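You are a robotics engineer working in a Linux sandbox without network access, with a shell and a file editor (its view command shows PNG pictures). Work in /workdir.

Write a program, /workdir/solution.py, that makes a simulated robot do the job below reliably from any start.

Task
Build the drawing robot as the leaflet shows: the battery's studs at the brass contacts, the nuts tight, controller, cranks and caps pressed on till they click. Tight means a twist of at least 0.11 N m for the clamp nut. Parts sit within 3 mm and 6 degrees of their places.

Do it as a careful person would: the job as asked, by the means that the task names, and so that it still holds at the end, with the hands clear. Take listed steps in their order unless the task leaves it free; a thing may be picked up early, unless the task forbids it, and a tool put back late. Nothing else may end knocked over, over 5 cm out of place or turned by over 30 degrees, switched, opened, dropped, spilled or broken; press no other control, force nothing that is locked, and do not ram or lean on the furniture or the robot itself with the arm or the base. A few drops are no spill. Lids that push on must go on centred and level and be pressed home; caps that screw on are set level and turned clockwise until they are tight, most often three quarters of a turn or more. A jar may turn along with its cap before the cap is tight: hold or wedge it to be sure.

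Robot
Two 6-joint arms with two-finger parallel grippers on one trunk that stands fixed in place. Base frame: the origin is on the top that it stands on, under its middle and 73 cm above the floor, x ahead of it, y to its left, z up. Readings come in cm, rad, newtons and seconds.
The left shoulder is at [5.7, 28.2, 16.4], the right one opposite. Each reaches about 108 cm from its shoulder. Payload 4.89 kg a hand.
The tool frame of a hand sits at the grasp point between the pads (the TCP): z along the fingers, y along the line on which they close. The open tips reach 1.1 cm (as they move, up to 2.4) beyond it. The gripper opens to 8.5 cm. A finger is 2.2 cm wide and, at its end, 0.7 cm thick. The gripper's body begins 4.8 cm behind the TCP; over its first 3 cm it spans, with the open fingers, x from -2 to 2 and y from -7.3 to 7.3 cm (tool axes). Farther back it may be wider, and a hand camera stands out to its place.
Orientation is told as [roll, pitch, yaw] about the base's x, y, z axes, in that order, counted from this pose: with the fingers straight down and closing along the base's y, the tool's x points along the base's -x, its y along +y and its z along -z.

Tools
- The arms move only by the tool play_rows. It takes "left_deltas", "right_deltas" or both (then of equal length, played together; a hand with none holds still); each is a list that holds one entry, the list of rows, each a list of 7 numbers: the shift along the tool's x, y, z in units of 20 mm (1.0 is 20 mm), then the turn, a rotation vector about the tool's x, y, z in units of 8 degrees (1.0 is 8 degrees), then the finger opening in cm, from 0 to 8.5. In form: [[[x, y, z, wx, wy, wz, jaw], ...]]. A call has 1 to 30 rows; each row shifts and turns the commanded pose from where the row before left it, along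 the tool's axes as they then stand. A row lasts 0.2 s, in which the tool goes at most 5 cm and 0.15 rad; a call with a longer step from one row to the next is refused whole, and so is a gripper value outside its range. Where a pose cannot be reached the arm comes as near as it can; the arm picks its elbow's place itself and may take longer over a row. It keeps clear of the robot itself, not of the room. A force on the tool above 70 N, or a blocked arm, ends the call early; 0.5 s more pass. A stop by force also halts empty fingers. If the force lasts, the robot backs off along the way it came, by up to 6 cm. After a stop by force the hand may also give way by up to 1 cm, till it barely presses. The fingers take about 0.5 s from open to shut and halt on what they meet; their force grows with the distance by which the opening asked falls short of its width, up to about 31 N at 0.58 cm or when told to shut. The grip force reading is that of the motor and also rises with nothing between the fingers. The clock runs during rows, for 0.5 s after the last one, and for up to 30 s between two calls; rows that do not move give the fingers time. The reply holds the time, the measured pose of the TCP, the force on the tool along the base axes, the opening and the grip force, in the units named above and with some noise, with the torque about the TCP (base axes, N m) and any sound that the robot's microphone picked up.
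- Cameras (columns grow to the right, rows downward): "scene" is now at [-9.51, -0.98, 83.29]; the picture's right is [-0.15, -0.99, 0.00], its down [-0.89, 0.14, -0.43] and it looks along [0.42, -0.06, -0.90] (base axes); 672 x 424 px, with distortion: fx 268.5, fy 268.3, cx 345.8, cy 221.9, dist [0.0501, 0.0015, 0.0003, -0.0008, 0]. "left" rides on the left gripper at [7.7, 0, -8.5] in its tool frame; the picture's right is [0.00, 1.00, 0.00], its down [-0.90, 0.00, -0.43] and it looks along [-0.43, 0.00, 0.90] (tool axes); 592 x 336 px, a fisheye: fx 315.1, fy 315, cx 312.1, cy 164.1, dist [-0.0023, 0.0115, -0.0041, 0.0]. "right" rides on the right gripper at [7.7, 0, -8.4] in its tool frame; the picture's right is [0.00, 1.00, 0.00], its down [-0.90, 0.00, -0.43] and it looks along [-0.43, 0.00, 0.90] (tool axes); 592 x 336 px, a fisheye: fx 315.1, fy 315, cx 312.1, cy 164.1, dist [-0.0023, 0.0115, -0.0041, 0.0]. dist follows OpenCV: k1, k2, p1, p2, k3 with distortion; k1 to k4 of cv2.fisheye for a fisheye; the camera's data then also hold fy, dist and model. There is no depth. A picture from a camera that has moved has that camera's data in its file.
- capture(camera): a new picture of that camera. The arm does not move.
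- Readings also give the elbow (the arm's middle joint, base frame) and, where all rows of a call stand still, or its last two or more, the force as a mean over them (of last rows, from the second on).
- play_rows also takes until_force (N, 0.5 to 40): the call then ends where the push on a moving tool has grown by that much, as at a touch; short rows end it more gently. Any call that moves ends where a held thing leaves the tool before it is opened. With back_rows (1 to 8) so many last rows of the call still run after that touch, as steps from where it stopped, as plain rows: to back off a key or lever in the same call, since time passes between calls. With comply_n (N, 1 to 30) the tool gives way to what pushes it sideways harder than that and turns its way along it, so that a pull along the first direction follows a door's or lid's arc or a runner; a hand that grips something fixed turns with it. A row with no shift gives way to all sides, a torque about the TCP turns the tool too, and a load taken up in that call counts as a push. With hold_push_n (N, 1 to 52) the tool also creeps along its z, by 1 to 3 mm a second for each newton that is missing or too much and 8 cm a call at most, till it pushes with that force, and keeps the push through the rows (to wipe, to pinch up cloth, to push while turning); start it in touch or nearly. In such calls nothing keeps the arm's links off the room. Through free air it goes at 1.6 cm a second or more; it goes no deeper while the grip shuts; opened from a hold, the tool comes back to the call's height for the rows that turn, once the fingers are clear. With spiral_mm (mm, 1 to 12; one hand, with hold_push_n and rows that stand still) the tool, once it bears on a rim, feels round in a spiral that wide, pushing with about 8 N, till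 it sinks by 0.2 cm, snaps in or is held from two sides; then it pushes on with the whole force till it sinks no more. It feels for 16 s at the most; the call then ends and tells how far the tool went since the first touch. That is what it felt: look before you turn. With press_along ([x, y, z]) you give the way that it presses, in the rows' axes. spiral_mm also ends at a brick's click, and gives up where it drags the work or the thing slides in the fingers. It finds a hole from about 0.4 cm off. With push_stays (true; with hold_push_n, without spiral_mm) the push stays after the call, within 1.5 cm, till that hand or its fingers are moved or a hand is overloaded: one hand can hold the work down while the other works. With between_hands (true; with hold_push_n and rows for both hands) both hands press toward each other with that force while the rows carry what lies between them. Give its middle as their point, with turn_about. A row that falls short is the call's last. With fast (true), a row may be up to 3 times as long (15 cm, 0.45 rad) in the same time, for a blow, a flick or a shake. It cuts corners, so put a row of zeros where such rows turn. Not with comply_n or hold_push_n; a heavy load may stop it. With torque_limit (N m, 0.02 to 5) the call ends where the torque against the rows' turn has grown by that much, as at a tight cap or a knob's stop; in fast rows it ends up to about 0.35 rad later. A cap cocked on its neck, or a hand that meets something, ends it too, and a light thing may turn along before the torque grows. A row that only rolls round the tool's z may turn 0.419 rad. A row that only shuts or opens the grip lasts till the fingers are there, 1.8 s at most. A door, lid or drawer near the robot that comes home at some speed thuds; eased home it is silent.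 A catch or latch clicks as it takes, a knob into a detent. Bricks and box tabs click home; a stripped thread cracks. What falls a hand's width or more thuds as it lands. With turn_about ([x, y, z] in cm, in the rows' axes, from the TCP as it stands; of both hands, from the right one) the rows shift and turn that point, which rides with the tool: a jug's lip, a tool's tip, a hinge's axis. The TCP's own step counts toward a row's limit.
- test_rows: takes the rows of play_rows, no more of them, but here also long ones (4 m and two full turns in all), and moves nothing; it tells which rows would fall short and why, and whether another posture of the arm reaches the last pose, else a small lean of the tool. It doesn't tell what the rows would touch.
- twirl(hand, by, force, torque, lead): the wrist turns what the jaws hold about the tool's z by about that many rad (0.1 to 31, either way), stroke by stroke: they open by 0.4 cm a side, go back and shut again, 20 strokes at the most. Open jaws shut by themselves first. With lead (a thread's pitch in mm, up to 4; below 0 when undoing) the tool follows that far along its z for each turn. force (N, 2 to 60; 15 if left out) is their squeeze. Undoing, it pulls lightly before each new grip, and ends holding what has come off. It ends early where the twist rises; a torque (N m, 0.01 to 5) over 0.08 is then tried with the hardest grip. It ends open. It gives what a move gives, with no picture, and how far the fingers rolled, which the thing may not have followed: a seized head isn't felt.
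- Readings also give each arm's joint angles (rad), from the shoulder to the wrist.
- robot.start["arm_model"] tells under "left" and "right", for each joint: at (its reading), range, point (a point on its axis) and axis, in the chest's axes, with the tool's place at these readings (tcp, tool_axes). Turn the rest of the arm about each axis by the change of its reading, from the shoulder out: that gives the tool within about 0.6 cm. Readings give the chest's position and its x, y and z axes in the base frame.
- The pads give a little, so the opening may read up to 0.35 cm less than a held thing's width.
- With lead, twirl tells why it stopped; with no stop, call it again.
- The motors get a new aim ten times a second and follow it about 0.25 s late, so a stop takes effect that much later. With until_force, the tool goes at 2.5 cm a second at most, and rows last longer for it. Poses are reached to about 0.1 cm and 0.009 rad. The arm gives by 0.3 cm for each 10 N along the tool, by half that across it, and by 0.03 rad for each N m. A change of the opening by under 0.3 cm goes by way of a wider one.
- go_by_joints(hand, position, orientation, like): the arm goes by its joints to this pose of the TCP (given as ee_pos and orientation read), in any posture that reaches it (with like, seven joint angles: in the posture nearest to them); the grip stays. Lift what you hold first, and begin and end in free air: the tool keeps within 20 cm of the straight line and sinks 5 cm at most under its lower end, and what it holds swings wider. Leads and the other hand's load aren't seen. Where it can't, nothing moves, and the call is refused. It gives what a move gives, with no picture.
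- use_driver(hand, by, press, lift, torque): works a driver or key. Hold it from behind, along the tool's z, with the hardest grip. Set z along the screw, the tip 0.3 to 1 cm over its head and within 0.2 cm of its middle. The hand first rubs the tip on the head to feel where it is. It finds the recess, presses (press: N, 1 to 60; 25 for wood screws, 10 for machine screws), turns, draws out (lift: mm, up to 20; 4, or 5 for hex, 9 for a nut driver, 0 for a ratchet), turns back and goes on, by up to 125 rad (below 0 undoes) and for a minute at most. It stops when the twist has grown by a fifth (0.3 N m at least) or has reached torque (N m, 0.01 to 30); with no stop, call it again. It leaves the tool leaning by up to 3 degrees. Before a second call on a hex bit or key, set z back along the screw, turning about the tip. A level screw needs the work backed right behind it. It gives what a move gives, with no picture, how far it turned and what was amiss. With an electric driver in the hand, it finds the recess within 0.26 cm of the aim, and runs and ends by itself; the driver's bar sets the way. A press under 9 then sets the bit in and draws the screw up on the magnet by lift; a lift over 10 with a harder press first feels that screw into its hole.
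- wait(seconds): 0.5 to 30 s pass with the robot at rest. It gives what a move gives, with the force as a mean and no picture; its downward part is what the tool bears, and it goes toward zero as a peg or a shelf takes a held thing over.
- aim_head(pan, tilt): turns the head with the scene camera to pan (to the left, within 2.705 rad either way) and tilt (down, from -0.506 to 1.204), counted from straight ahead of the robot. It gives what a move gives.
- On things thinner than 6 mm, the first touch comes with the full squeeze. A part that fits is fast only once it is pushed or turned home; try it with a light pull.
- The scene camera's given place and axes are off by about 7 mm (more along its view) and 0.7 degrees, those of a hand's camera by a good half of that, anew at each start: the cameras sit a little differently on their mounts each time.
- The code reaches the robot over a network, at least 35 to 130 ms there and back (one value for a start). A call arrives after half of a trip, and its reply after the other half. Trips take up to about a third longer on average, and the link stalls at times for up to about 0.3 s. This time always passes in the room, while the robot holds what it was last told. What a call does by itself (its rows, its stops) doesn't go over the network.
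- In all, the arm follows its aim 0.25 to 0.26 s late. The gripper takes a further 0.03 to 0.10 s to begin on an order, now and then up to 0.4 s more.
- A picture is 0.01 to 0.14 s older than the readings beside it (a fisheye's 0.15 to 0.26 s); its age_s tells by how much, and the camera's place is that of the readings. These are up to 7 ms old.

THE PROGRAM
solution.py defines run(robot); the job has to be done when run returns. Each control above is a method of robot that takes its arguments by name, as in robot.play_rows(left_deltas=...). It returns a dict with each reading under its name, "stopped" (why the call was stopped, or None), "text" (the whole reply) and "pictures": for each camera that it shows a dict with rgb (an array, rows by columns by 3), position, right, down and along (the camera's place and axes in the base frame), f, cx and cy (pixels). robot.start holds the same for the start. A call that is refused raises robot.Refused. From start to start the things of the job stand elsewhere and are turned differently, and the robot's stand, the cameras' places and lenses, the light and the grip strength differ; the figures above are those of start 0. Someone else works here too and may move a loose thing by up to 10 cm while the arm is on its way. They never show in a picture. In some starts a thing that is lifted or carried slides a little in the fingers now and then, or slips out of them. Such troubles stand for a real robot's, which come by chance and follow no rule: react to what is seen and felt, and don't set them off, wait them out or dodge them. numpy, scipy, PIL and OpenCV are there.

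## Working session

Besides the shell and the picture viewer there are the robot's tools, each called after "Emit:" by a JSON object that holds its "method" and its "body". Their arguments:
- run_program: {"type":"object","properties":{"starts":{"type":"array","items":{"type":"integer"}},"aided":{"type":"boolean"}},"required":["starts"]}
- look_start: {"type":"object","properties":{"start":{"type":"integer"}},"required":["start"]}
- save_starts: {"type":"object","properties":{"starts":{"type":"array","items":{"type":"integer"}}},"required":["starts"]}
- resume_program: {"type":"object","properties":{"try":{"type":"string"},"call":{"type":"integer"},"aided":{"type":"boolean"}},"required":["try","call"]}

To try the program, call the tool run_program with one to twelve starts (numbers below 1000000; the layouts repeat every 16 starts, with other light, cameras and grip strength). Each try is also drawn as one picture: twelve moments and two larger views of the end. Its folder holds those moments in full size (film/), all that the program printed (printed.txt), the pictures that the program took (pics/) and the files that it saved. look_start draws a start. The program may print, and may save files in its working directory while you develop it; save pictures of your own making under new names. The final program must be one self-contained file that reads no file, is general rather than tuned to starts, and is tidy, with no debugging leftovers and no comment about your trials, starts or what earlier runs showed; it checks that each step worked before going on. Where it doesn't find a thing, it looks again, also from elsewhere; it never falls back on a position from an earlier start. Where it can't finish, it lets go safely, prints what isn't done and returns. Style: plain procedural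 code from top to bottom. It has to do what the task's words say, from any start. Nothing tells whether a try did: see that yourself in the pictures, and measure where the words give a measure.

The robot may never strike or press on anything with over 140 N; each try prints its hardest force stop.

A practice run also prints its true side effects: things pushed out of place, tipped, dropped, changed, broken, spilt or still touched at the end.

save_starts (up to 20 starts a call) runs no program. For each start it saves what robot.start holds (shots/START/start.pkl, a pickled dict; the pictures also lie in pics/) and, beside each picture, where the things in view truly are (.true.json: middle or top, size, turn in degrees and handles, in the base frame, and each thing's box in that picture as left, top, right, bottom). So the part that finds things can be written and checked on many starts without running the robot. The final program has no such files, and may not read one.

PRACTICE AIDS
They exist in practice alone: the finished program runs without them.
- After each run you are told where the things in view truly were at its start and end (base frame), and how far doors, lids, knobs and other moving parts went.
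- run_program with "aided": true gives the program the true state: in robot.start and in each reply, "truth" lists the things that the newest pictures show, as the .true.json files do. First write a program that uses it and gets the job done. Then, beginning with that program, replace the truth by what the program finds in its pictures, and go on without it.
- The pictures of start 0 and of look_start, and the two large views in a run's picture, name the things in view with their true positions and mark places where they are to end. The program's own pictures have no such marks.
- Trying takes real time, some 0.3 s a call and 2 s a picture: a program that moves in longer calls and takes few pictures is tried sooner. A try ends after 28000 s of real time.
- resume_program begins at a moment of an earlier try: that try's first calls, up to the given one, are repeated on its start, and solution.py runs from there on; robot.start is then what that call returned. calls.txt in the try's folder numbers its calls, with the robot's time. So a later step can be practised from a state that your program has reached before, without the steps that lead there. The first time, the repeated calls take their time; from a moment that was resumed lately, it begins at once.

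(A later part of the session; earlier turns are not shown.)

```bash
cd /workdir; cat src/build.py; cat src/p1_head.py
```

```text
import sys,base64,glob,re
# usage: build.py [final] [exp=exp1.py] [stop=name] [resume=runs/xxx:call]
a=dict(x.split('=',1) if '=' in x else (x,1) for x in sys.argv[1:])
s=''.join(open('/workdir/src/'+f).read() for f in ('p1_head.py','p2_vision.py','p3_arm.py','p4_job.py'))
if 'final' in a:
    s=''.join(l for l in s.splitlines(True) if not l.rstrip().endswith('#D')).replace('  #F\n','\n')
else:
    s=''.join(l for l in s.splitlines(True) if not l.rstrip().endswith('#F'))
    s+=open('/workdir/src/p5_dev.py').read()+'STOP_AFTER=%r\n'%a.get('stop')
    if 'resume' in a:
        d,c=a['resume'].split(':'); s+='RESUME=(%s,%r)\n'%(c,base64.b64encode(open(f'/workdir/runs/{d}/cp_{c}.pkl','rb').read()))
    else: s+='RESUME=None\n'
    if 'exp' in a: s+=open('/workdir/src/'+a['exp']).read()
open('/workdir/solution.py','w').write(s); compile(s,'s','exec'); print(len(s.splitlines()),'lines')
"""Builds the drawing robot from its kit with one arm, guided by the hand camera and by touch.

Lengths are in cm and poses are 4x4 matrices in the robot's base frame. A step that cannot be
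finished raises RuntimeError, which run() turns into a safe stop and a report.
"""
from itertools import islice, product, takewhile
from types import SimpleNamespace

import cv2
import numpy as np
from numpy.linalg import inv, norm
from scipy.optimize import minimize
from scipy.spatial.transform import Rotation

S = SimpleNamespace()  # the robot, its latest readings and what is known about the kit


# ---------------------------------------------------------------- geometry

UP = np.array([0.0, 0.0, 1.0])
DOWN = np.diag([-1.0, 1.0, -1.0])


def rx(a):
    return np.array([[1, 0, 0], [0, np.cos(a), -np.sin(a)], [0, np.sin(a), np.cos(a)]])


def ry(a):
    return np.array([[np.cos(a), 0, np.sin(a)], [0, 1, 0], [-np.sin(a), 0, np.cos(a)]])


def rz(a):
    return np.array([[np.cos(a), -np.sin(a), 0], [np.sin(a), np.cos(a), 0], [0, 0, 1]])


def wrap(a):
    return (a + np.pi) % (2 * np.pi) - np.pi


def pose(R=np.eye(3), p=(0, 0, 0)):
    M = np.eye(4)
    M[:3, :3], M[:3, 3] = R, p
    return M


def flat(x, y, z, yaw=0.0):
    return pose(rz(yaw), (x, y, z))


def small_move(v):
    return pose(Rotation.from_rotvec(v[3:]).as_matrix(), v[:3])


def shifted(M, d):
    return pose(M[:3, :3], M[:3, 3] + d)


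def apply(M, X):
    return np.asarray(X, float) @ M[:3, :3].T + M[:3, 3]


def rotvec(R):
    return Rotation.from_matrix(R).as_rotvec()


def yaw_of(M):
    return np.arctan2(M[1, 0], M[0, 0])


def gap(A, B):
    return norm(A[:2, 3] - B[:2, 3])


# ---------------------------------------------------------------- the kit's shapes

# OTHER is any colour not named here. Borders with METAL or FINGER are too unsteady to measure by.
OTHER, MAT, WOOD, BLACK, BLUE, ORANGE, RED, YELLOW, PURPLE, GREEN, WHITE, METAL, FINGER, BRIGHT = range(14)
HUES = {  # hue, its tolerance, least and most saturation
    MAT: (140, 30, 0.13, 0.41), WOOD: (36, 22, 0.2, 0.5), BLUE: (222, 22, 0.35, 2), ORANGE: (28, 12, 0.47, 2),
    RED: (1, 14, 0.42, 2), YELLOW: (54, 14, 0.42, 2), PURPLE: (270, 26, 0.22, 2), GREEN: (132, 22, 0.43, 2),
}
MAT_RGB = np.array([0.425, 0.55, 0.467])
MAT_HALF = np.array([38.0, 15.0])
MAT_TOP = 0.9
PLATE_TOP = 1.78
CRANK = 5.55
LINK = 11.5


def box(colour, x, y, z0, z1, a, b, hole=(0, 0)):
    return [colour, 0, x, y, z0, z1, a, b, *hole]


def rod(colour, x, y, z0, z1, r, hole=0):
    return [colour, 1, x, y, z0, z1, r, r, hole, hole]


def servo_shape(c):
    return [box(c, 0, 0, 0.6, 3.56, 0.96, 1.97), box(BLACK, 0, 0, 0, 0.6, 0.96, 1.97),
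            box(c, 0, 0, 2.76, 2.93, 0.94, 2.64), rod(c, 0, -1, 3.56, 3.95, 0.85),
            box(METAL, 0, 0, 0.7, 2.3, 0.97, 1.4), rod(METAL, 0, -1, 3.95, 4.8, 0.33)]


def crank_shape(c, pin):
    return [box(c, 0, 0, 0, 1, 0.85, 0.85), box(c, 2.75, 0, 0.05, 0.94, 2.75, 0.675),
            rod(c, 5.5, 0, 0.05, 0.94, 0.88), rod(METAL, CRANK, 0, 0.94, pin, 0.26)]


def link_shape(c):
    return [rod(c, 0, 0, 0, 0.99, 0.9, 0.32), rod(c, LINK, 0, 0, 0.99, 1.35, 0.85),
            box(c, 5.5, 0, 0.06, 0.88, 4.9, 0.585)]


def cap_shape(c):
    return [rod(c, 0, 0, 0, 1.11, 0.795), rod(c, 0, 0, 1.11, 1.3, 0.5)]


def finger_reach(opening):
    return 2.42 - 5.7 * (1 - np.sqrt(1 - ((opening / 2 - 0.6) / 5.7) ** 2))


def gripper_shape(opening):
    y, tip = opening / 2, finger_reach(opening)
    return ([box(FINGER, 0, s * (y + 0.45), tip - 4.2, tip + 0.1, 1.25, 0.55) for s in (-1, 1)]
            + [box(FINGER, 0, s * (y + 1.1), -8, tip - 2.6, 1.4, 1.15) for s in (-1, 1)]
            + [box(FINGER, 0, s * (y / 2 + 3), -8, tip - 4.6, 2, 2.4) for s in (-1, 1)]
            + [box(FINGER, 0, 0, -8, -4.6, 2.2, 4)])


NUT = [rod(RED, 0, 0, 0.3, 1.4, 1.09), rod(RED, 0, 0, 0, 0.3, 0.8)]

# Each thing is a list of solids; the first one has its main colour. The base's origin is on top of its plate.
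SHAPES = {
    'base': [box(WOOD, 0, 0, MAT_TOP - PLATE_TOP, 0, 9.44, 9.44), box(BLACK, 0, -5.59, 0, 0.42, 3.03, 3.03, (2.75, 2.75)),
             box(BLACK, 6.6, -5.19, 0, 0.72, 1.64, 2.78, (1.355, 2.505)), box(BLACK, -6.6, -5.19, 0, 0.58, 0.5, 1.3),
             box(BLUE, -3, 6.01, 0, 1.2, 1.345, 2.345, (1.06, 2.06)), box(ORANGE, 3, 6.01, 0, 1.2, 1.345, 2.345, (1.06, 2.06)),
             box(METAL, 6.6, -2.65, 0, 1.45, 1.1, 0.15)]
            + [rod(METAL, x, 7.25, z0, z1, r) for x in (-6.1, 6.1) for z0, z1, r in ((0, 3.55, 0.66), (3.55, 5.32, 0.26))]
            + [box(METAL, x, y, -0.88, -0.05, 1.4, 1.4) for x in (-9, 9) for y in (-9, 9)],
    'mat': [box(MAT, 0, 0, -MAT_TOP, 0, *MAT_HALF)],
    'tile': [box(WHITE, 0, 0, 0, 1.18, 2.65, 2.65)],
    'battery': [box(GREEN, 0, -0.17, 0, 1.6, 1.25, 2.2), box(METAL, 0, 2.23, 0.45, 1.25, 1.0, 0.2)],
    'controller': [box(PURPLE, 0, 0, 1.1, 1.17, 1.3, 2.3), box(BLACK, 0, 0, 0, 1.1, 1.3, 2.3),
                   box(METAL, 0, 0.4, 1.17, 1.4, 0.6, 0.6), box(METAL, 0, -1.8, 1.17, 1.7, 0.55, 0.45)],
    'orange servo': servo_shape(ORANGE), 'blue servo': servo_shape(BLUE),
    'bar': [box(BLACK, 0, 0, 0, 0.99, 7.1, 0.885)],
    'first nut': NUT, 'second nut': NUT,
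    'orange crank': crank_shape(ORANGE, 3.9), 'blue crank': crank_shape(BLUE, 2.9),
    'spacer': [rod(YELLOW, 0, 0, 0, 1, 0.9, 0.32)],
    'carriage': [rod(WHITE, 0, 0, 0, 0.42, 1.69, 0.53), rod(WHITE, 0, 0, 0.42, 3.8, 1.25, 0.53),
                 rod(WHITE, 0, 0, 3.8, 5.72, 0.8, 0.53), rod(WHITE, 0, 0, 5.72, 5.97, 0.68, 0.53)],
    'blue link': link_shape(BLUE), 'orange link': link_shape(ORANGE),
    'pen': [rod(PURPLE, 0, 0, 1, 8.6, 0.5), rod(WHITE, 0, 0, 8.6, 9.4, 0.5), rod(METAL, 0, 0, 0, 1, 0.3)],
    'pen stand': [rod(OTHER, 0, 0, 0, 3, 1.3, 0.55)],
    'orange cap': cap_shape(ORANGE), 'blue cap': cap_shape(BLUE),
}

# grip: the point between the finger tips; across: the turns of the tool that close it on flat sides (none for a
# round part); alike: how many turns leave the part the same; marked: where its last solid, which tells its ends apart, sits.
PARTS = {name: SimpleNamespace(grip=np.array(grip, float), width=width, across=np.radians(across), alike=alike, marked=marked)
         for name, grip, width, across, alike, marked in (
             ('tile', (0, 0, 0.55), 5.4, (0, 90, 180, 270), 4, None),
             ('battery', (0, -0.17, 0.9), 2.6, (90, 270), 1, 'side'),
             ('controller', (0, 0, 0.2), 2.6, (90, 270), 1, 'top'),
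             ('orange servo', (0, -0.3, 1.9), 2.0, (90, 270), 1, 'top'),
             ('blue servo', (0, -0.3, 1.9), 2.0, (90, 270), 1, 'top'),
             ('bar', (0, 0, 0.15), 1.8, (0, 180), 2, None),
             ('first nut', (0, 0, 0.35), 2.3, (), 0, 'below'),
             ('second nut', (0, 0, 0.35), 2.3, (), 0, 'below'),
             ('orange crank', (2.15, 0, 0.15), 1.4, (0, 180), 1, 'side'),
             ('blue crank', (2.15, 0, 0.15), 1.4, (0, 180), 1, 'side'),
             ('spacer', (0, 0, 0.2), 1.8, (), 0, None),
             ('carriage', (0, 0, 1.8), 2.5, (), 0, None),
             ('blue link', (6.2, 0, 0.12), 1.2, (0, 180), 1, None),
             ('orange link', (6.2, 0, 0.12), 1.2, (0, 180), 1, None),
             ('pen', (0, 0, 6.4), 1.0, (), 0, None),
             ('orange cap', (0, 0, 0.33), 1.6, (), 0, 'below'),
             ('blue cap', (0, 0, 0.33), 1.6, (), 0, 'below'))}
REVERSIBLE = ('tile', 'battery', 'bar', 'spacer', 'blue link', 'orange link')  # the same either way up


def shape_of(name, M):
    """A thing's solids at pose M: a pen that stands upright on the mat is in its stand."""
    in_stand = name == 'pen' and M[2, 2] > 0.95 and M[2, 3] < MAT_TOP + 0.5
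    return SHAPES[name] + SHAPES['pen stand'] * bool(in_stand)


def corners(solids):
    return np.array([(x + i * a, y + j * b, z) for _, _, x, y, z0, z1, a, b, _, _ in solids
                     for i in (-1, 1) for j in (-1, 1) for z in (z0, z1)])


def middle_of(name):
    body = corners([solid for solid in SHAPES[name] if solid[0] != METAL])
    return (body.min(0) + body.max(0)) / 2


def end_for_end(name, M):
    middle = pose(p=middle_of(name) * [1, 1, 0])
    return M @ middle @ flat(0, 0, 0, np.pi) @ inv(middle)


def surface(name):
    """Points all over a part."""
    t, points = np.radians(np.arange(0, 360, 9)), []
    for _, is_round, x, y, z0, z1, a, b, _, _ in SHAPES[name]:
        ring = np.c_[np.cos(t), np.sin(t)]
        ring = ring if is_round else ring / np.abs(ring).max(1, keepdims=True)
        points += [np.c_[ring * (a, b) + (x, y), np.full(len(t), z)] for z in np.linspace(z0, z1, int((z1 - z0) / 0.6) + 2)]
    return np.vstack(points)


def distance_to(solids, M, points, downward=True):
    """How far each point is from a thing; for a hand that comes from above, the space under an upright thing is part of it."""
    X, s = apply(inv(M), points)[:, None], np.array(solids, float)
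    out = np.abs(X[..., :2] - s[:, 2:4])
    aside = np.where(s[:, 1] > 0, norm(out, axis=2) - s[:, 6], norm(np.maximum(out - s[:, 6:8], 0), axis=2))
    above = X[..., 2] - s[:, 5] if downward and M[2, 2] > 0.9 else np.maximum(X[..., 2] - s[:, 5], s[:, 4] - X[..., 2])
    return np.where(aside > 0, np.hypot(aside, np.maximum(above, 0)), above).min(1)
```

```bash
cd /workdir; cat src/p3_arm.py
```

```text
# ---------------------------------------------------------------- the arms

JOINTS = [0, 1, 3, 4, 5, 6]  # the readings hold a seventh joint that does not move
FLANGE = np.array([[-1.0, 0, 0], [0, 0, 1], [0, 1, 0]])
FOLDED = np.array([0.02, -0.68, 2.42, 2.5, 2.7, 0.0])  # the idle arm, with its hand drawn back from the mat
CAMERA = pose(np.array([[0, 1, 0], [-0.9033, 0, -0.429], [-0.429, 0, 0.9033]]).T, (7.7, 0, -8.5))
CARRY = 8.0  # the lowest height at which anything travels over the kit


def mirror(hand):
    """The left arm is the mirror image of the right one."""
    return np.diag([1.0, -1.0 if hand == 'left' else 1.0, 1.0, 1.0])


def arm_at(hand, q):
    """The corners of the arm from its foot to its wrist, and the tool's pose."""
    turret = rz(q[0])
    upper = turret @ ry(q[1])
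    fore = upper @ ry(q[2])
    wrist = fore @ ry(-q[3])
    R = wrist @ rx(-q[4]) @ ry(q[5]) @ FLANGE
    side = turret[:, 1]
    points = np.cumsum([S.foot, 13.8 * side, 42.5 * upper[:, 2], -13.1 * side, 39.2 * fore[:, 2], 12.7 * side, 10 * wrist[:, 0]], axis=0)
    return apply(mirror(hand), points), mirror(hand) @ pose(R, points[-1] + 24.2 * R[:, 2]) @ mirror(hand)


def joints_for(M, spare=1.0):
    """The working arm's joint angles for a tool pose, elbow up; None where it is out of reach.

    Goals are chosen with reach to spare; the way between them needs none."""
    M = mirror(S.hand) @ M @ mirror(S.hand)
    c = M[:3, 3] - 24.2 * M[:3, 2] - S.foot
    if norm(c[:2]) < 14:
        return None
    q0 = wrap(np.arctan2(c[1], c[0]) - np.arcsin(13.4 / norm(c[:2])))
    c, R = rz(-q0) @ c, rz(-q0) @ M[:3, :3] @ FLANGE.T
    q4, pitch = np.arccos(np.clip(R[1, 1], -1, 1)), np.arctan2(-R[0, 1], -R[2, 1])
    roll = (ry(pitch) @ rx(-q4)).T @ R
    w = c - 10 * ry(pitch)[:, 0]
    bend = (w[0] ** 2 + w[2] ** 2 - 42.5 ** 2 - 39.2 ** 2) / (2 * 42.5 * 39.2)
    if abs(bend) > 1:
        return None
    q2 = np.arccos(bend)
    q1 = wrap(np.arctan2(w[0], w[2]) - np.arctan2(39.2 * np.sin(q2), 42.5 + 39.2 * bend))
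    middle = S.limits[3].mean()
    q = np.array([q0, q1, q2, middle + wrap(q1 + q2 - pitch - middle), q4, np.arctan2(roll[0, 2], roll[0, 0])])
    low, high = np.maximum(S.limits[:, 0], (-9, -9, 0.12 + 0.14 * spare, -9, 0.35, -9)), np.minimum(S.limits[:, 1], (9, 9, 2.8, 9, 2.75, 9))
    return q if (np.minimum(q - low, high - q) > 0.02 + 0.04 * spare).all() else None


def arm_balls(hand, q):
    """Balls (x, y, z, radius) around an arm: 11 for its foot and upper arm first, 13 for its wrist and hand last."""
    (foot, shoulder, elbow, bend, wrist0, wrist1, wrist2), M = arm_at(hand, q)
    side, out, z = (shoulder - foot) / 13.8, (wrist2 - wrist1) / 10, M[:3, 2]
    eye = apply(M, (7.7, 0, -9.5))
    runs = [(foot, shoulder + 2 * side, 6.2, 3), (shoulder, elbow, 5.2, 8), (elbow + 2 * side, bend, 6, 3), (bend, wrist0, 4.2, 9),
            (wrist0 - side, wrist1, 4.3, 3), (wrist1 - out, wrist2, 4.3, 3), (wrist2 - 2 * z, wrist2 + 15 * z, 4.3, 5),
            (eye, eye, 3, 1), (apply(M, (0, -5, -4)), apply(M, (0, 5, -4)), 2.5, 3), (M[:3, 3], M[:3, 3], 3, 1)]
    return np.vstack([np.c_[np.linspace(a, b, n), np.full(n, r)] for a, b, r, n in runs])


def apart(A, B):
    return (norm(A[:, None, :3] - B[:, :3], axis=2) - A[:, None, 3] - B[:, 3]).min()


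def reachable(M, spare=1.0):
    """Joint angles for a pose that keeps the arm off the robot and off the leaflet and shelf behind the mat, or None."""
    q = joints_for(M, spare)
    if q is None:
        return None
    balls = arm_balls(S.hand, q)
    _, back, height = apply(inv(S.world['mat']), balls[:, :3]).T
    shelf = (np.minimum(16 + 0.5 * height, 38) - back - balls[:, 3]).min()
    return q if min(shelf + 0.5, apart(balls, S.rest_of_robot) - 2, apart(balls[:11], balls[-13:]) - 0.5) > 0.5 * spare else None


def hand_points(opening):
    """Points on the underside of the fingers, the gripper and its camera."""
    y, tip = opening / 2, finger_reach(opening)
    section = [(1.1, y, tip), (1.1, y + 0.7, tip), (1.1, y + 1.0, tip - 1.5), (1.2, y + 1.4, tip - 3), (1.8, y + 2.6, tip - 4.6),
               (2, y / 2 + 5.2, -4.8), (2, 2, -4.8), (4, 3, -7.8)]
    return np.array([(i * x, j * y, z) for x, y, z in section for i in (-1, -0.5, 0, 0.5, 1) for j in (-1, 1)]
                    + [(x, y, -6) for x in (5.5, 7.7, 9.9) for y in (-2.4, 0, 2.4)])


def room(points, but=(), downward=True):
    """The least distance from the points to the known things on the mat."""
    return min(distance_to(shape_of(name, M), M, points, downward).min() for name, M in S.world.items() if name not in but)


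def wrist_clear(M):
    """Whether the arm reaches a pose with its wrist well away from the things on the mat."""
    q = reachable(M)
    return q is not None and room(arm_balls(S.hand, q)[-17:-5, :3]) > 5


def moving_points(opening):
    """Points on the hand and on what it holds, in the tool's frame."""
    held = [apply(S.grip, edge_points(SHAPES[S.held], UP + 30, 1.0)[0])] if S.held else []
    return np.vstack([hand_points(opening)] + held)


# ---------------------------------------------------------------- moving

def reading(key, hand=None):
    return S.reply[f'{hand or S.hand}_{key}']


def tool(hand=None):
    return pose(Rotation.from_euler('xyz', reading('orientation', hand)).as_matrix() @ DOWN, reading('ee_pos', hand))


def joints(hand=None):
    return np.array(reading('joint angles', hand))[JOINTS]


def rows_to(poses, hand=None):
    rows, now = [], tool(hand)
    for M in poses:
        step = inv(now) @ M
        rows.append([float(v) for v in (*step[:3, 3] / 2, *rotvec(step[:3, :3]) / np.radians(8), S.jaw if hand is None else 8.5)])
        now = M
    return rows


def play(poses, hand=None, **options):
    """Moves the tool through the poses. Returns whether the robot stopped on the way."""
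    rows = rows_to(poses, hand)
    for first in range(0, len(rows), 30):
        S.reply = S.robot.play_rows(**{f'{hand or S.hand}_deltas': [rows[first:first + 30]]}, **options)
        S.heard += S.reply['text']
        if S.reply['stopped']:
            return True
    return False


def line(A, B, step=4.5, long_way=False):
    """Poses along a straight line, turning about the vertical the short way or the long way round."""
    D = B[:3, :3] @ A[:3, :3].T
    quat = Rotation.from_matrix(D).as_quat()
    twist = wrap(2 * np.arctan2(quat[2], quat[3]))
    swing, shift = rotvec(rz(-twist) @ D), B[:3, 3] - A[:3, 3]
    twist -= np.sign(twist) * 2 * np.pi * long_way
    n = int(max(norm(shift) / step, np.hypot(twist, norm(swing)) / 0.14)) + 1
    return [pose(rz(twist * t) @ Rotation.from_rotvec(swing * t).as_matrix() @ A[:3, :3], A[:3, 3] + shift * t)
            for t in np.arange(1, n + 1) / n]


def set_jaw(opening):
    S.jaw = float(np.clip(opening, 0, 8.5))
    play([tool()])


def raised(M, opening, height=CARRY):
    """The pose straight above M at which the hand and its load are at least this high."""
    return shifted(M, UP * max(0, height - apply(M, moving_points(opening))[:, 2].min()))


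def route(goal, opening):
    """Poses that take the hand up, across and down to a goal in free air, as low as is safe; None where there is no way."""
    start, points, step = tool(), moving_points(opening), 2.5 if S.held else 4.5
    over_base = shifted(pose(start[:3, :3], S.world['base'][:3, 3]), 22 * UP)
    for height in np.arange(CARRY, CARRY + 13, 1.5):
        A, B = raised(start, opening, height), raised(goal, opening, height)
        up, down = (line(P, Q, step) if abs(P[2, 3] - Q[2, 3]) > 0.1 else [] for P, Q in ((start, A), (B, goal)))
        for via, long_way in ((None, False), (None, True), (over_base, False), (over_base, True)):
            across = line(A, B, step, long_way) if via is None else line(A, via, step) + line(via, B, step, long_way)
            qs = [joints()] + [reachable(M, 0) for M in up + across + down]
            if any(q is None for q in qs[2:]) or np.abs(np.diff([q for q in qs if q is not None], axis=0)).max(initial=0) > 0.8:
                continue
            swept = [apply(M, points) for P, Q in zip([A] + across, across) for M in line(P, Q, step=1.0)]
            if room(np.vstack(swept), [S.held]) > 0.7:
                return up + across + down
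    return None


def can_follow(poses):
    """Asks the robot whether its arm could follow these poses."""
    rows = rows_to(poses[::-(len(poses) // 30 + 1)][::-1])
    text = S.robot.test_rows(**{f'{S.hand}_deltas': [rows]})['text']
    if 'short' in text: note('   TEST', text[28:100], joints_for(poses[-1]))  #D
    return 'short' not in text


def travel(goal, opening=None, then=()):
    """Goes to a pose in free air, if the poses that are to follow are in reach too. Returns whether it got there."""
    poses = route(goal, reading('opening') if opening is None else opening)
    if poses is None or not can_follow(poses + list(then)):
        return False
    S.jaw = S.jaw if opening is None else float(opening)
    play(poses + [goal])
    off = inv(goal) @ tool()
    return norm(off[:3, 3]) < 0.8 and norm(rotvec(off[:3, :3])) < 0.05


def settle(goal, point, within):
    """Corrects the tool's pose until a point that rides with it is where the goal puts it."""
    for _ in range(6):
        off, turn = apply(goal, point) - apply(tool(), point), norm(rotvec(goal[:3, :3] @ tool()[:3, :3].T))
        if norm(off[:2]) < within and abs(off[2]) < 0.15 and turn < 0.009:
            break
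        play(line(tool(), goal if turn > 0.007 else shifted(tool(), off)))


def lower(depth, force, step=0.5):
    """Goes straight down until the tool is pushed back with this force. Returns whether it was."""
    return play(line(tool(), shifted(tool(), -depth * UP), step=step), until_force=force)


def descend_to(M):
    """Goes across to the spot above a pose and down to it. Returns whether the way down was free."""
    above = shifted(M, UP * max(0, tool()[2, 3] - M[2, 3]))
    stopped = play(line(tool(), above) + line(above, M, step=0.5), until_force=4)
    return not stopped or tool()[2, 3] < M[2, 3] + 0.25


def look():
    view = make_view(S.robot.capture(camera=S.hand)['pictures'][S.hand], tool(), max(0, reading('opening')))
    logview(view)  #D
    return view


def look_at(point, distance, slants=(90, 75, 60), bearings=range(0, 360, 30), unhidden=False):
    """Takes a picture of a point from the nearest side that the arm can reach; None where it reaches none.

    With unhidden, sides from which a known thing hides the point come last."""
    options, in_the_way = [], [(SHAPES[name], shifted(M, -point - 0.4 * UP)) for name, M in S.world.items() if unhidden]
    for slant in np.radians(slants):
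        for bearing in np.radians(bearings):
            R = rz(bearing) @ ry(slant - np.pi / 2) @ DOWN @ rz(np.pi / 2)
            goal = pose(R, point - distance * R[:, 2]) @ inv(CAMERA)
            q = reachable(goal)
            hand = apply(goal, hand_points(8.5))
            if q is not None and hand[:, 2].min() > CARRY and room(hand) > 2:
                hidden = np.mean(cast(in_the_way, -R[:, 2] + 0.06 * np.vstack([R.T[:2], -R.T[:2]]))[2] >= 0)
                options.append((np.abs(q - joints()).max() - 4 * slant + 9 * hidden, goal))
    for _, goal in sorted(options, key=lambda o: o[0])[:4]:
        if travel(goal, 8.5):
            return look()
    return None
```

```bash
cd /workdir; sed -n 1,380p src/p4_job.py
```

```text
# ---------------------------------------------------------------- getting to know the kit

def set_base(M):
    S.world['base'], S.world['mat'] = M, shifted(M, (MAT_TOP - PLATE_TOP) * UP)


def locate_kit():
    """Finds the base in the head camera's picture, and looks about if it is not in it."""
    pan, tilt = S.reply['head pan, tilt']
    picture = S.reply['pictures']['scene']
    for d_pan, d_tilt in ((0, 0), (0, -0.12), (-0.2, 0), (0.2, 0)):
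        if d_pan or d_tilt:
            S.robot.aim_head(pan=pan + d_pan, tilt=tilt + d_tilt)
            picture = S.robot.capture(camera='scene')['pictures']['scene']
        M = find_base(make_view(picture), (45, 0), 45)
        if M is not None:
            return set_base(M)
    raise RuntimeError('the base plate is not in sight')


def choose_arm():
    """The arm in front of the leaflet works; the other one folds its hand out of the way."""
    model = S.reply['arm_model']['right']
    S.foot, S.limits = np.add(model['point'][0], S.reply['chest position']), np.array(model['range'])[JOINTS]
    working, idle = sorted(('left', 'right'), key=lambda hand: apply(inv(S.world['base']) @ mirror(hand), S.foot)[1])
    start = joints(idle)
    ends = [arm_at(idle, start + (FOLDED - start) * t)[1] for t in np.linspace(0, 1, 11)]
    play([M for A, B in zip(ends, ends[1:]) for M in line(A, B)], idle)
    head_post = np.c_[np.linspace((0, 0, 0), (-8, 0, 80), 17), np.full(17, 3.5)]
    S.hand, S.rest_of_robot = working, np.vstack([arm_balls(idle, joints(idle)), head_post])


def fit_base(views, guess):
    for _ in range(2):
        guess, share = fit(views, 'base', guess, (1, 1, 0, 0, 0, 0.05), (14, 8, 5, 3, 2), (0.4,) * 3 + (0.01,) * 3)
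        set_base(guess)
    note('calib', share, guess[:2, 3], np.degrees(yaw_of(guess)), S.mount[:3, 3], rotvec(S.mount[:3, :3]))  #D
    return share


def calibrate():
    """Looks at the base from all round and from both ends of the mat, to learn its exact pose and how the camera
    sits on the hand. Returns the pictures of the mat's ends."""
    views, centre = [], S.world['base'][:3, 3]
    outward = np.degrees(np.arctan2(*(centre - apply(mirror(S.hand), S.foot))[1::-1]))
    sweep = np.array([-135, -70, 0, 70, 135]) * (1 if S.hand == 'left' else -1) * (1 if joints()[5] > 0 else -1)
    for bearing in outward + sweep:
        view = look_at(centre, 21, (70,), (bearing,)) or look_at(centre, 23, (70,), (bearing - 25, bearing + 25))
        guess = view and (S.world['base'] if views else find_base(view, centre[:2], 4))
        if guess is not None:
            views.append(view)
            fit_base(views, guess)
    ends = [view for point in survey_points()[:2] for view in [look_at(point, 33) or look_at(point, 26)] if view]
    if len(views) < 3 or fit_base(views + ends, S.world['base']) < 0.5:
        raise RuntimeError('the base plate could not be measured')
    return ends


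def survey_points():
    near_side = np.sign(apply(inv(S.world['mat']), tool()[:3, 3])[0])
    spots = [(24, -1), (-24, -1), (-14, 0), (-28, -8), (-28, 7), (14, 0), (28, 7), (28, -8), (0, -10)]
    return [apply(S.world['mat'], (x * near_side, y, 0)) for x, y in spots]


def spot_parts(views, names):
    """Enters these parts into the world, the best matches first, so that no two claim the same spot."""
    found = [(score, name, M) for name in names for view in views for score, M in find_part(view, name)]
    for score, name, M in sorted(found, key=lambda f: -f[0]):
        if score > 1.25 and name not in S.world and not taken(name, M):
            S.world[name] = M
            note('spot', name, score, in_kit(M), truth_gap(name, M))  #D


def overviews():
    """Pictures of the spot where a part went missing, if one did, and then of the whole mat."""
    for point in [S.last_seen] * (S.last_seen is not None) + survey_points():
        view = look_at(point, 33) or look_at(point, 26)
        if view is not None:
            yield view


def survey(names):
    """Looks over the mat until these parts are found standing on it."""
    views = overviews()
    while (missing := [name for name in names if name not in S.world]) and (view := next(views, None)):
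        spot_parts([view], missing)


def recheck_loose_parts(view):
    """Finds again the waiting parts that a picture shows to have left their spots."""
    moved = [name for name, M in S.world.items() if name in PARTS and name not in S.done
             and in_full_view(view, name, M) and measure(view, name, M)[1] < 0.35]
    if moved: note('!!!! moved', moved)  #D
    for name in moved:
        del S.world[name]
    spot_parts([view], moved)


def side_views(point):
    """Close pictures of a point from three sides."""
    ahead, aside = np.degrees(yaw_of(tool())) + 45, np.array([0, -20, 20, -40, 40])
    views = [look_at(point, 20, (62, 48), ahead + turn + aside, True) or look_at(point, 23, (70, 55), ahead + turn + 1.3 * aside, True)
             for turn in (0, 120, 240)]
    return [view for view in views if view]


def search(name):
    """Looks for a part that may lie anywhere and anyhow."""
    tried, best = [], (0.45, None)
    for view in overviews():
        recheck_loose_parts(view)
        for spot in strange_spots(view, name)[:3]:
            if best[0] < 0.62 and all(norm(spot - other) > 2 for other in tried):
                tried.append(spot)
                views = side_views(spot)
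                found = find_fallen(views + [view], name, spot)
                note('search', name, len(views), found[0], *([] if found[1] is None else [in_kit(found[1]), S.dbg[:4], truth_gap(name, found[1])]))  #D
                best = max(best, found, key=lambda f: f[0])
        if best[0] > 0.55:
            break
    if best[1] is None:
        raise RuntimeError(f'the {name} was not found')
    P = best[1]
    upright = P[2, 2] > 0.99 and apply(P, middle_of(name))[2] < MAT_TOP + middle_of(name)[2] + 0.35
    S.world[name] = flat(*P[:2, 3], MAT_TOP, yaw_of(P)) if upright else P


def forget(name, fallen=True):
    """Gives up what was known of a part's pose, so that it is looked for again."""
    S.last_seen, S.fallen = apply(S.world.pop(name), middle_of(name)), S.fallen or fallen


# ---------------------------------------------------------------- where each part belongs

def pin(colour):
    """The foot of a crank's pin."""
    return apply(S.world[f'{colour} crank'], (CRANK, 0, 1.0))


def place_of(name):
    """The pose in which a part is fitted, and how high above it the part can first touch something."""
    base, colour = S.world['base'], name.split()[0]
    side = 1 if colour in ('orange', 'second') else -1
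    if name in ('tile', 'battery', 'controller', 'bar'):
        x, y, z, lead = {'tile': (0, -5.59, 0, 0.45), 'battery': (6.6, -5.19, 0, 1.45),
                         'controller': (-6.6, -5.19, 0, 0.6), 'bar': (0, 7.25, 3.62, 1.72)}[name]
        return base @ flat(x, y, z), lead
    if 'servo' in name:
        return base @ flat(3 * side, 6.01, 0), 1.2
    if 'nut' in name:
        return base @ flat(6.1 * side, 7.25, 4.62), 0.72
    if 'crank' in name:
        shaft = apply(inv(base) @ S.world[f'{colour} servo'], (0, -1, 4.0))
        return base @ flat(*shaft, np.radians(-90 + 65 * side)), 0.85
    if name == 'spacer':
        return flat(*pin('orange')), 2.9
    if name == 'carriage':
        a, b = pin('blue'), pin('orange')
        half = (b - a)[:2] / 2
        middle = a[:2] + half + np.array([half[1], -half[0]]) * np.sqrt(LINK ** 2 / (half @ half) - 1)
        return flat(*middle, PLATE_TOP + 1.2), 0.1
    if 'link' in name:
        eye, neck = pin(colour) + UP * (colour == 'orange'), S.world['carriage'][:3, 3]
        way = (neck - eye)[:2]
        return flat(*(neck[:2] - way * LINK / norm(way)), eye[2], np.arctan2(way[1], way[0])), 2.3
    if name == 'pen':
        return flat(*S.world['carriage'][:3, 3]), 6.0
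    return flat(*(pin(colour) + UP * (2 if colour == 'orange' else 1))), 0.7


def turns_of(name):
    """The turns about the vertical that leave a part the same."""
    count = PARTS[name].alike or 24
    return wrap(np.arange(count) * 2 * np.pi / count)


def placings(name, G, least_room):
    """The poses in which a part, gripped at pose G, can be put in its place, best first."""
    part, (goal, lead), options = PARTS[name], place_of(name), []
    for turn in turns_of(name):
        P = goal @ flat(0, 0, 0, turn)
        q = joints_for(P @ inv(G))
        if q is not None and abs(q[5]) < 2.85:
            space = room(apply(P @ inv(G), hand_points(part.width + 0.2)), [name])
            cost = 2 * abs(turn) if part.alike else 0.3 * np.abs(q - joints()).max()
            options += [(cost + 3 * max(0, 1 - space), P)] * bool(space > least_room)
    for _, P in sorted(options, key=lambda o: o[0]):
        if wrist_clear(P @ inv(G)) and reachable(shifted(P @ inv(G), UP * (lead + 7))) is not None:
            yield P


# ---------------------------------------------------------------- picking up

def held_pose():
    return tool() @ S.grip


def holding():
    """Whether the part is still between the fingers; one that is not will be looked for."""
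    if S.held and reading('opening') < 0.35:
        note('!!!! LOST', S.held, reading('opening'), in_kit(held_pose()))  #D
        S.last_seen, S.fallen, S.held = held_pose()[:3, 3] * [1, 1, 0] + 3 * UP, True, None
    return S.held is not None


def grasps(name, P):
    """Ways to grip a part that stands at pose P, best first: the tool's pose, and whether it can be fitted with that grip."""
    part, options = PARTS[name], []
    opening = min(part.width + 1.6, 8.5)
    leans = [(0, 0)] + [(s * a, 0) for a in (7, 12, 18, 25, 33) for s in (-1, 1)]
    leans += [(0, s * a) for a in (6, 9, 13, 20) for s in (-1, 1) if part.alike]
    for yaw in yaw_of(P) + (part.across if part.alike else turns_of(name)):
        for pitch, roll in np.radians(leans):
            R = rz(yaw) @ DOWN @ ry(pitch) @ rx(roll)
            low = UP * (1.1 * abs(np.sin(pitch)) + (opening / 2 + 0.7) * abs(np.sin(roll)) * 0.8)
            M = pose(R, apply(P, part.grip) + low - R[:, 2] * finger_reach(part.width))
            q = joints_for(shifted(M, UP * (CARRY - MAT_TOP)))
            if q is not None:
                cost = 8 * abs(pitch) + 8 * abs(roll) + 5 * bool(roll) + 0.2 * np.abs(q - joints()).max() + 3 * max(0, 0.45 - q[2])
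                options.append((cost, M, not roll, False))
    while options:
        options.sort(key=lambda o: -o[0])
        cost, M, direct, checked = options.pop()
        if checked:
            yield M, direct
        elif reachable(M) is not None and reachable(shifted(M, UP * (CARRY - MAT_TOP))) is not None:
            points = apply(M, hand_points(opening))
            space = room(points, [name, 'mat'])
            if space > 0.15 and points[20:, 2].min() > MAT_TOP + 0.3:
                goal = next(placings(name, inv(M) @ P, 0.08), None) if direct else None
                turn = abs(wrap(yaw_of(goal) - yaw_of(place_of(name)[0]))) if part.alike and goal is not None else 0
                options.append((cost + turn + 2 * max(0, 1.5 - space) + 5 * (direct and goal is None), M, goal is not None, True))


def squared(name, G):
    """A part's pose in the tool's frame after the pads have centred it and turned it to lie flat on them."""
    part = PARTS[name]
    point, R = apply(G, part.grip), G[:3, :3]
    if part.alike:
        k = np.abs(R[1, :2]).argmax()
        R = R @ rz(np.arctan(R[1, 1] / R[1, 0]) if k == 0 else -np.arctan(R[1, 0] / R[1, 1]))
    return pose(R, point * [1, 0, 1] - R @ part.grip)


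def measure_grip(view, lifted=True):
    """Measures how the part sits between the fingers. Returns the share of its outline that was found,
    and whether it has slid far."""
    name, G = S.held, S.grip
    turn = 0.02 * (PARTS[name].alike > 0)
    G = G if turn else G @ flat(0, 0, 0, np.arctan2(-G[1, 0], G[1, 1]))
    P, pinched = view.tool @ G, np.rint(np.abs(G[1, :3]))
    M, share = fit([view], name, P, (0.04, 0.04, 0.06, 0.002, 0.002, turn))
    note('grip', '%.2f' % share, (inv(view.tool) @ M - G)[:3, 3].round(2), truth_gap(name, M))  #D
    if lifted and share < 0.65:
        # The outline of a small part does not tell a slide along the line of sight, so only one downward is allowed.
        aside, tilt = (0.06, 0.03) if np.ptp(corners(SHAPES[name]), axis=0).max() < 2.5 else (0.4, 0.15)
        loose = (*np.where(pinched, 0.06, (aside, aside, 0.4)), *0.002 + tilt * pinched[:2], turn)
        slid, better = max((fit([view], name, shifted(P, -z * UP), loose, (18, 12, 7, 4, 3, 2)) for z in (0, 0.7)), key=lambda f: f[1])
        note('  free %.2f' % better, (inv(view.tool) @ slid - G)[:3, 3].round(2), rotvec((inv(view.tool) @ slid)[:3, :3] @ G[:3, :3].T).round(2), truth_gap(name, slid))  #D
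        if better > max(share + 0.3, 0.6):
            note('!!!! slid')  #D
            M, share = slid, better
    if share > 0.4:
        S.grip = inv(view.tool) @ M
    moved = inv(G) @ S.grip
    return share, share > 0.4 and (norm(moved[:3, 3]) > 0.7 or moved[2, 2] < np.cos(0.09))


def pick(name):
    """Takes a part that stands on the mat. Returns whether it is held so that it can be fitted."""
    part, known = PARTS[name], S.world[name]
    opening = min(part.width + 1.6, 8.5)
    for M, direct in islice(grasps(name, known), 80):
        if travel(shifted(M, UP * (CARRY - MAT_TOP)), min(opening + 1, 8.5), [shifted(M, -0.3 * UP)]):
            break
    else:
        return pick_anyhow(name)
    note('grasp', name, direct, 'lean %.0f' % np.degrees(np.arccos(-M[2, 2])), 'dir %.0f' % np.degrees(yaw_of(inv(S.world['base']) @ M)))  #D
    view = look()
    P, share = measure(view, name, known)
    note('measured', share, in_kit(P), truth_gap(name, P))  #D
    if share < 0.45 and not S.fallen:
        forget(name, False)
        spot_parts([view], [name])
        return False
    S.world[name] = P = P if share >= 0.45 else known
    if gap(P, known) > 0.6 or abs(wrap(yaw_of(P) - yaw_of(known))) > 0.1:
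        return False
    S.jaw, M = opening, P @ inv(known) @ M
    if descend_to(M):
        settle(M, (0, 0, 2), 0.15)
        set_jaw(0)
        note('closed', reading('opening'), reading('grip_force'), reading('contact_force'))  #D
        if -0.45 < reading('opening') - part.width < 0.25:
            S.held, S.grip = name, squared(name, inv(tool()) @ S.world.pop(name))
            if name == 'pen':
                S.world['pen stand'] = P
            view = look()
            measure_grip(view, lifted=False)
            if name == 'battery':  # its studs show best from the hand
                note('studs', [round(float(marking_seen(view, name, view.tool @ G)), 2) for G in (S.grip, end_for_end(name, S.grip))])  #D
                S.grip = max((S.grip, end_for_end(name, S.grip)), key=lambda G: marking_seen(view, name, view.tool @ G))
            return direct
        set_jaw(opening)
    note('!!!! not gripped', tool()[2, 3] - M[2, 3])  #D
    forget(name)
    return False


def attitude(body, axis, width):
    """How to hold the hand so that it sets a part down as nearly upright as can be, given the part's points and its
    own upward axis in the tool's frame. Returns a cost, and which way is then up in that frame."""
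    hand, turn = hand_points(width + 0.6), Rotation.align_vectors([-UP], [axis])[0].as_rotvec()
    share = np.linspace(0, 1, 31)
    ups, lean = Rotation.from_rotvec(share[:, None] * turn).apply(axis), (1 - share) * norm(turn)
    fall = (body @ ups.T).min(0) - (hand @ ups.T - 0.7 * (hand[:, 2:] < 0)).min(0)
    cost = share * norm(turn) + 0.35 * np.maximum(fall, 0) + 0.2 * lean ** 2 + 9 * (lean > 1)
    return cost.min(), ups[cost.argmin()]


def way_out(y):
    """The steepest way up from between two pads that close along y."""
    return (UP - y * y[2]) / norm(UP - y * y[2])


def any_grasps(name, P):
    """Ways to grip a part that lies anyhow, first those that let it be set upright: the tool's pose before and in
    the grip, the part's width there and the opening to come with."""
    body, axis = apply(P, surface(name)), P[:3, 2]
    point = apply(P, (*PARTS[name].grip[:2], 7.3 if name == 'pen' else middle_of(name)[2]))
    level = np.cross(axis, UP + 1e-6) / norm(np.cross(axis, UP + 1e-6))
    radial = Rotation.from_rotvec(np.outer(np.radians(range(0, 180, 30)), axis)).apply(level)
    options = []
    for y in [s * c for c in (P[:3, :3].T if PARTS[name].alike else [axis, *radial]) for s in (1, -1) if abs(c[2]) < 0.72]:
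        for pitch, depth, aside in product(np.radians((0, 15, -15, 30, -30, 42, -42, 53, -53, 62, -62, 70, -70)), (0.9, 0.55, 0.25), (0, 0.5, -0.5)):
            R = np.c_[np.cross(way_out(y), y), y, -way_out(y)] @ ry(pitch)
            X = (body - point) @ R
            between = X[(np.abs(X[:, 0] - aside) < 1.2) & (X[:, 2] < depth)]
            width = np.ptp(between[:, 1]) if len(between) else 9
            if 0.7 < width < 7.4 and depth - between[:, 2].min() < 5.5:
                tcp = np.array([aside, between[:, 1].min() + width / 2, depth - finger_reach(width)])
                cost = attitude(X - tcp, axis @ R, width)[0] + 0.2 * pitch ** 2 + 0.6 * abs(y[2]) + 0.02 * width + 0.1 * abs(aside) - 0.3 * depth
                options += [(cost + 0.2 * (1.6 - spare), pose(R, point + R @ tcp), depth - between[:, 2].min() + 0.7, width, min(width + spare, 8.5))
                            for spare in (1.6, 0.8)]
    for _, M, back, width, opening in sorted(options, key=lambda o: o[0]):
        hand = np.vstack([hand_points(opening), hand_points(width)])
        if joints_for(M) is None or apply(M, hand)[:, 2].min() < MAT_TOP + 0.1:
            continue
        way_in = takewhile(lambda Q: room(apply(Q, hand), [name], False) > 0.1, (M @ flat(0, 0, -k) for k in np.arange(0, 10, 0.7)))
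        loaded = np.vstack([hand, apply(inv(M), body + 2 * UP)])
        before = next((Q for Q in way_in if norm(Q - M) >= back and room(apply(Q, loaded), [name]) > 0.1), None)
        if before is not None and wrist_clear(M) and (name != 'pen' or next(placings(name, inv(M) @ P, 0.5), None) is not None):
            yield before, M, width, opening


def pick_anyhow(name):
    """Takes a part that has fallen over, or onto something. Only the pen, which cannot stand, is fitted with that grip."""
    for before, M, width, opening in islice(any_grasps(name, S.world[name]), 60):
        if travel(raised(before, opening), opening, [before, M]):
            break
    else:
        raise RuntimeError(f'the {name} lies where the hand cannot grip it')
    note('rescue', name, 'lean %.0f roll %.0f' % (np.degrees(np.arccos(-M[2, 2])), np.degrees(np.arcsin(M[2, 1]))), 'cam', M[2, 0], 'w', width, opening)  #D
    if descend_to(before):
        settle(before, (0, 0, 2), 0.1)
        play(line(tool(), M, 0.4), until_force=3)
        set_jaw(0)
        note('closed', reading('opening'), reading('contact_force'), (inv(M) @ tool())[:3, 3].round(2))  #D
        if reading('opening') > max(0.35, 0.5 * width):
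            S.held, S.grip = name, inv(M) @ S.world.pop(name)
            out, low = shifted(tool(), 2.5 * way_out(M[:3, 1])), shifted(tool(), 0.6 * UP)
            covered = room(apply(out, moving_points(width)), [name]) < 0
            stuck = play([low] + line(low, shifted(before, 0.6 * UP), 0.4) if covered else line(tool(), out, 0.4), until_force=9)
            if holding() and stuck:
                let_go()
                forget(name)
            if S.held == 'pen':
                measure_grip(look())
            return S.held == 'pen'
        set_jaw(opening)
```

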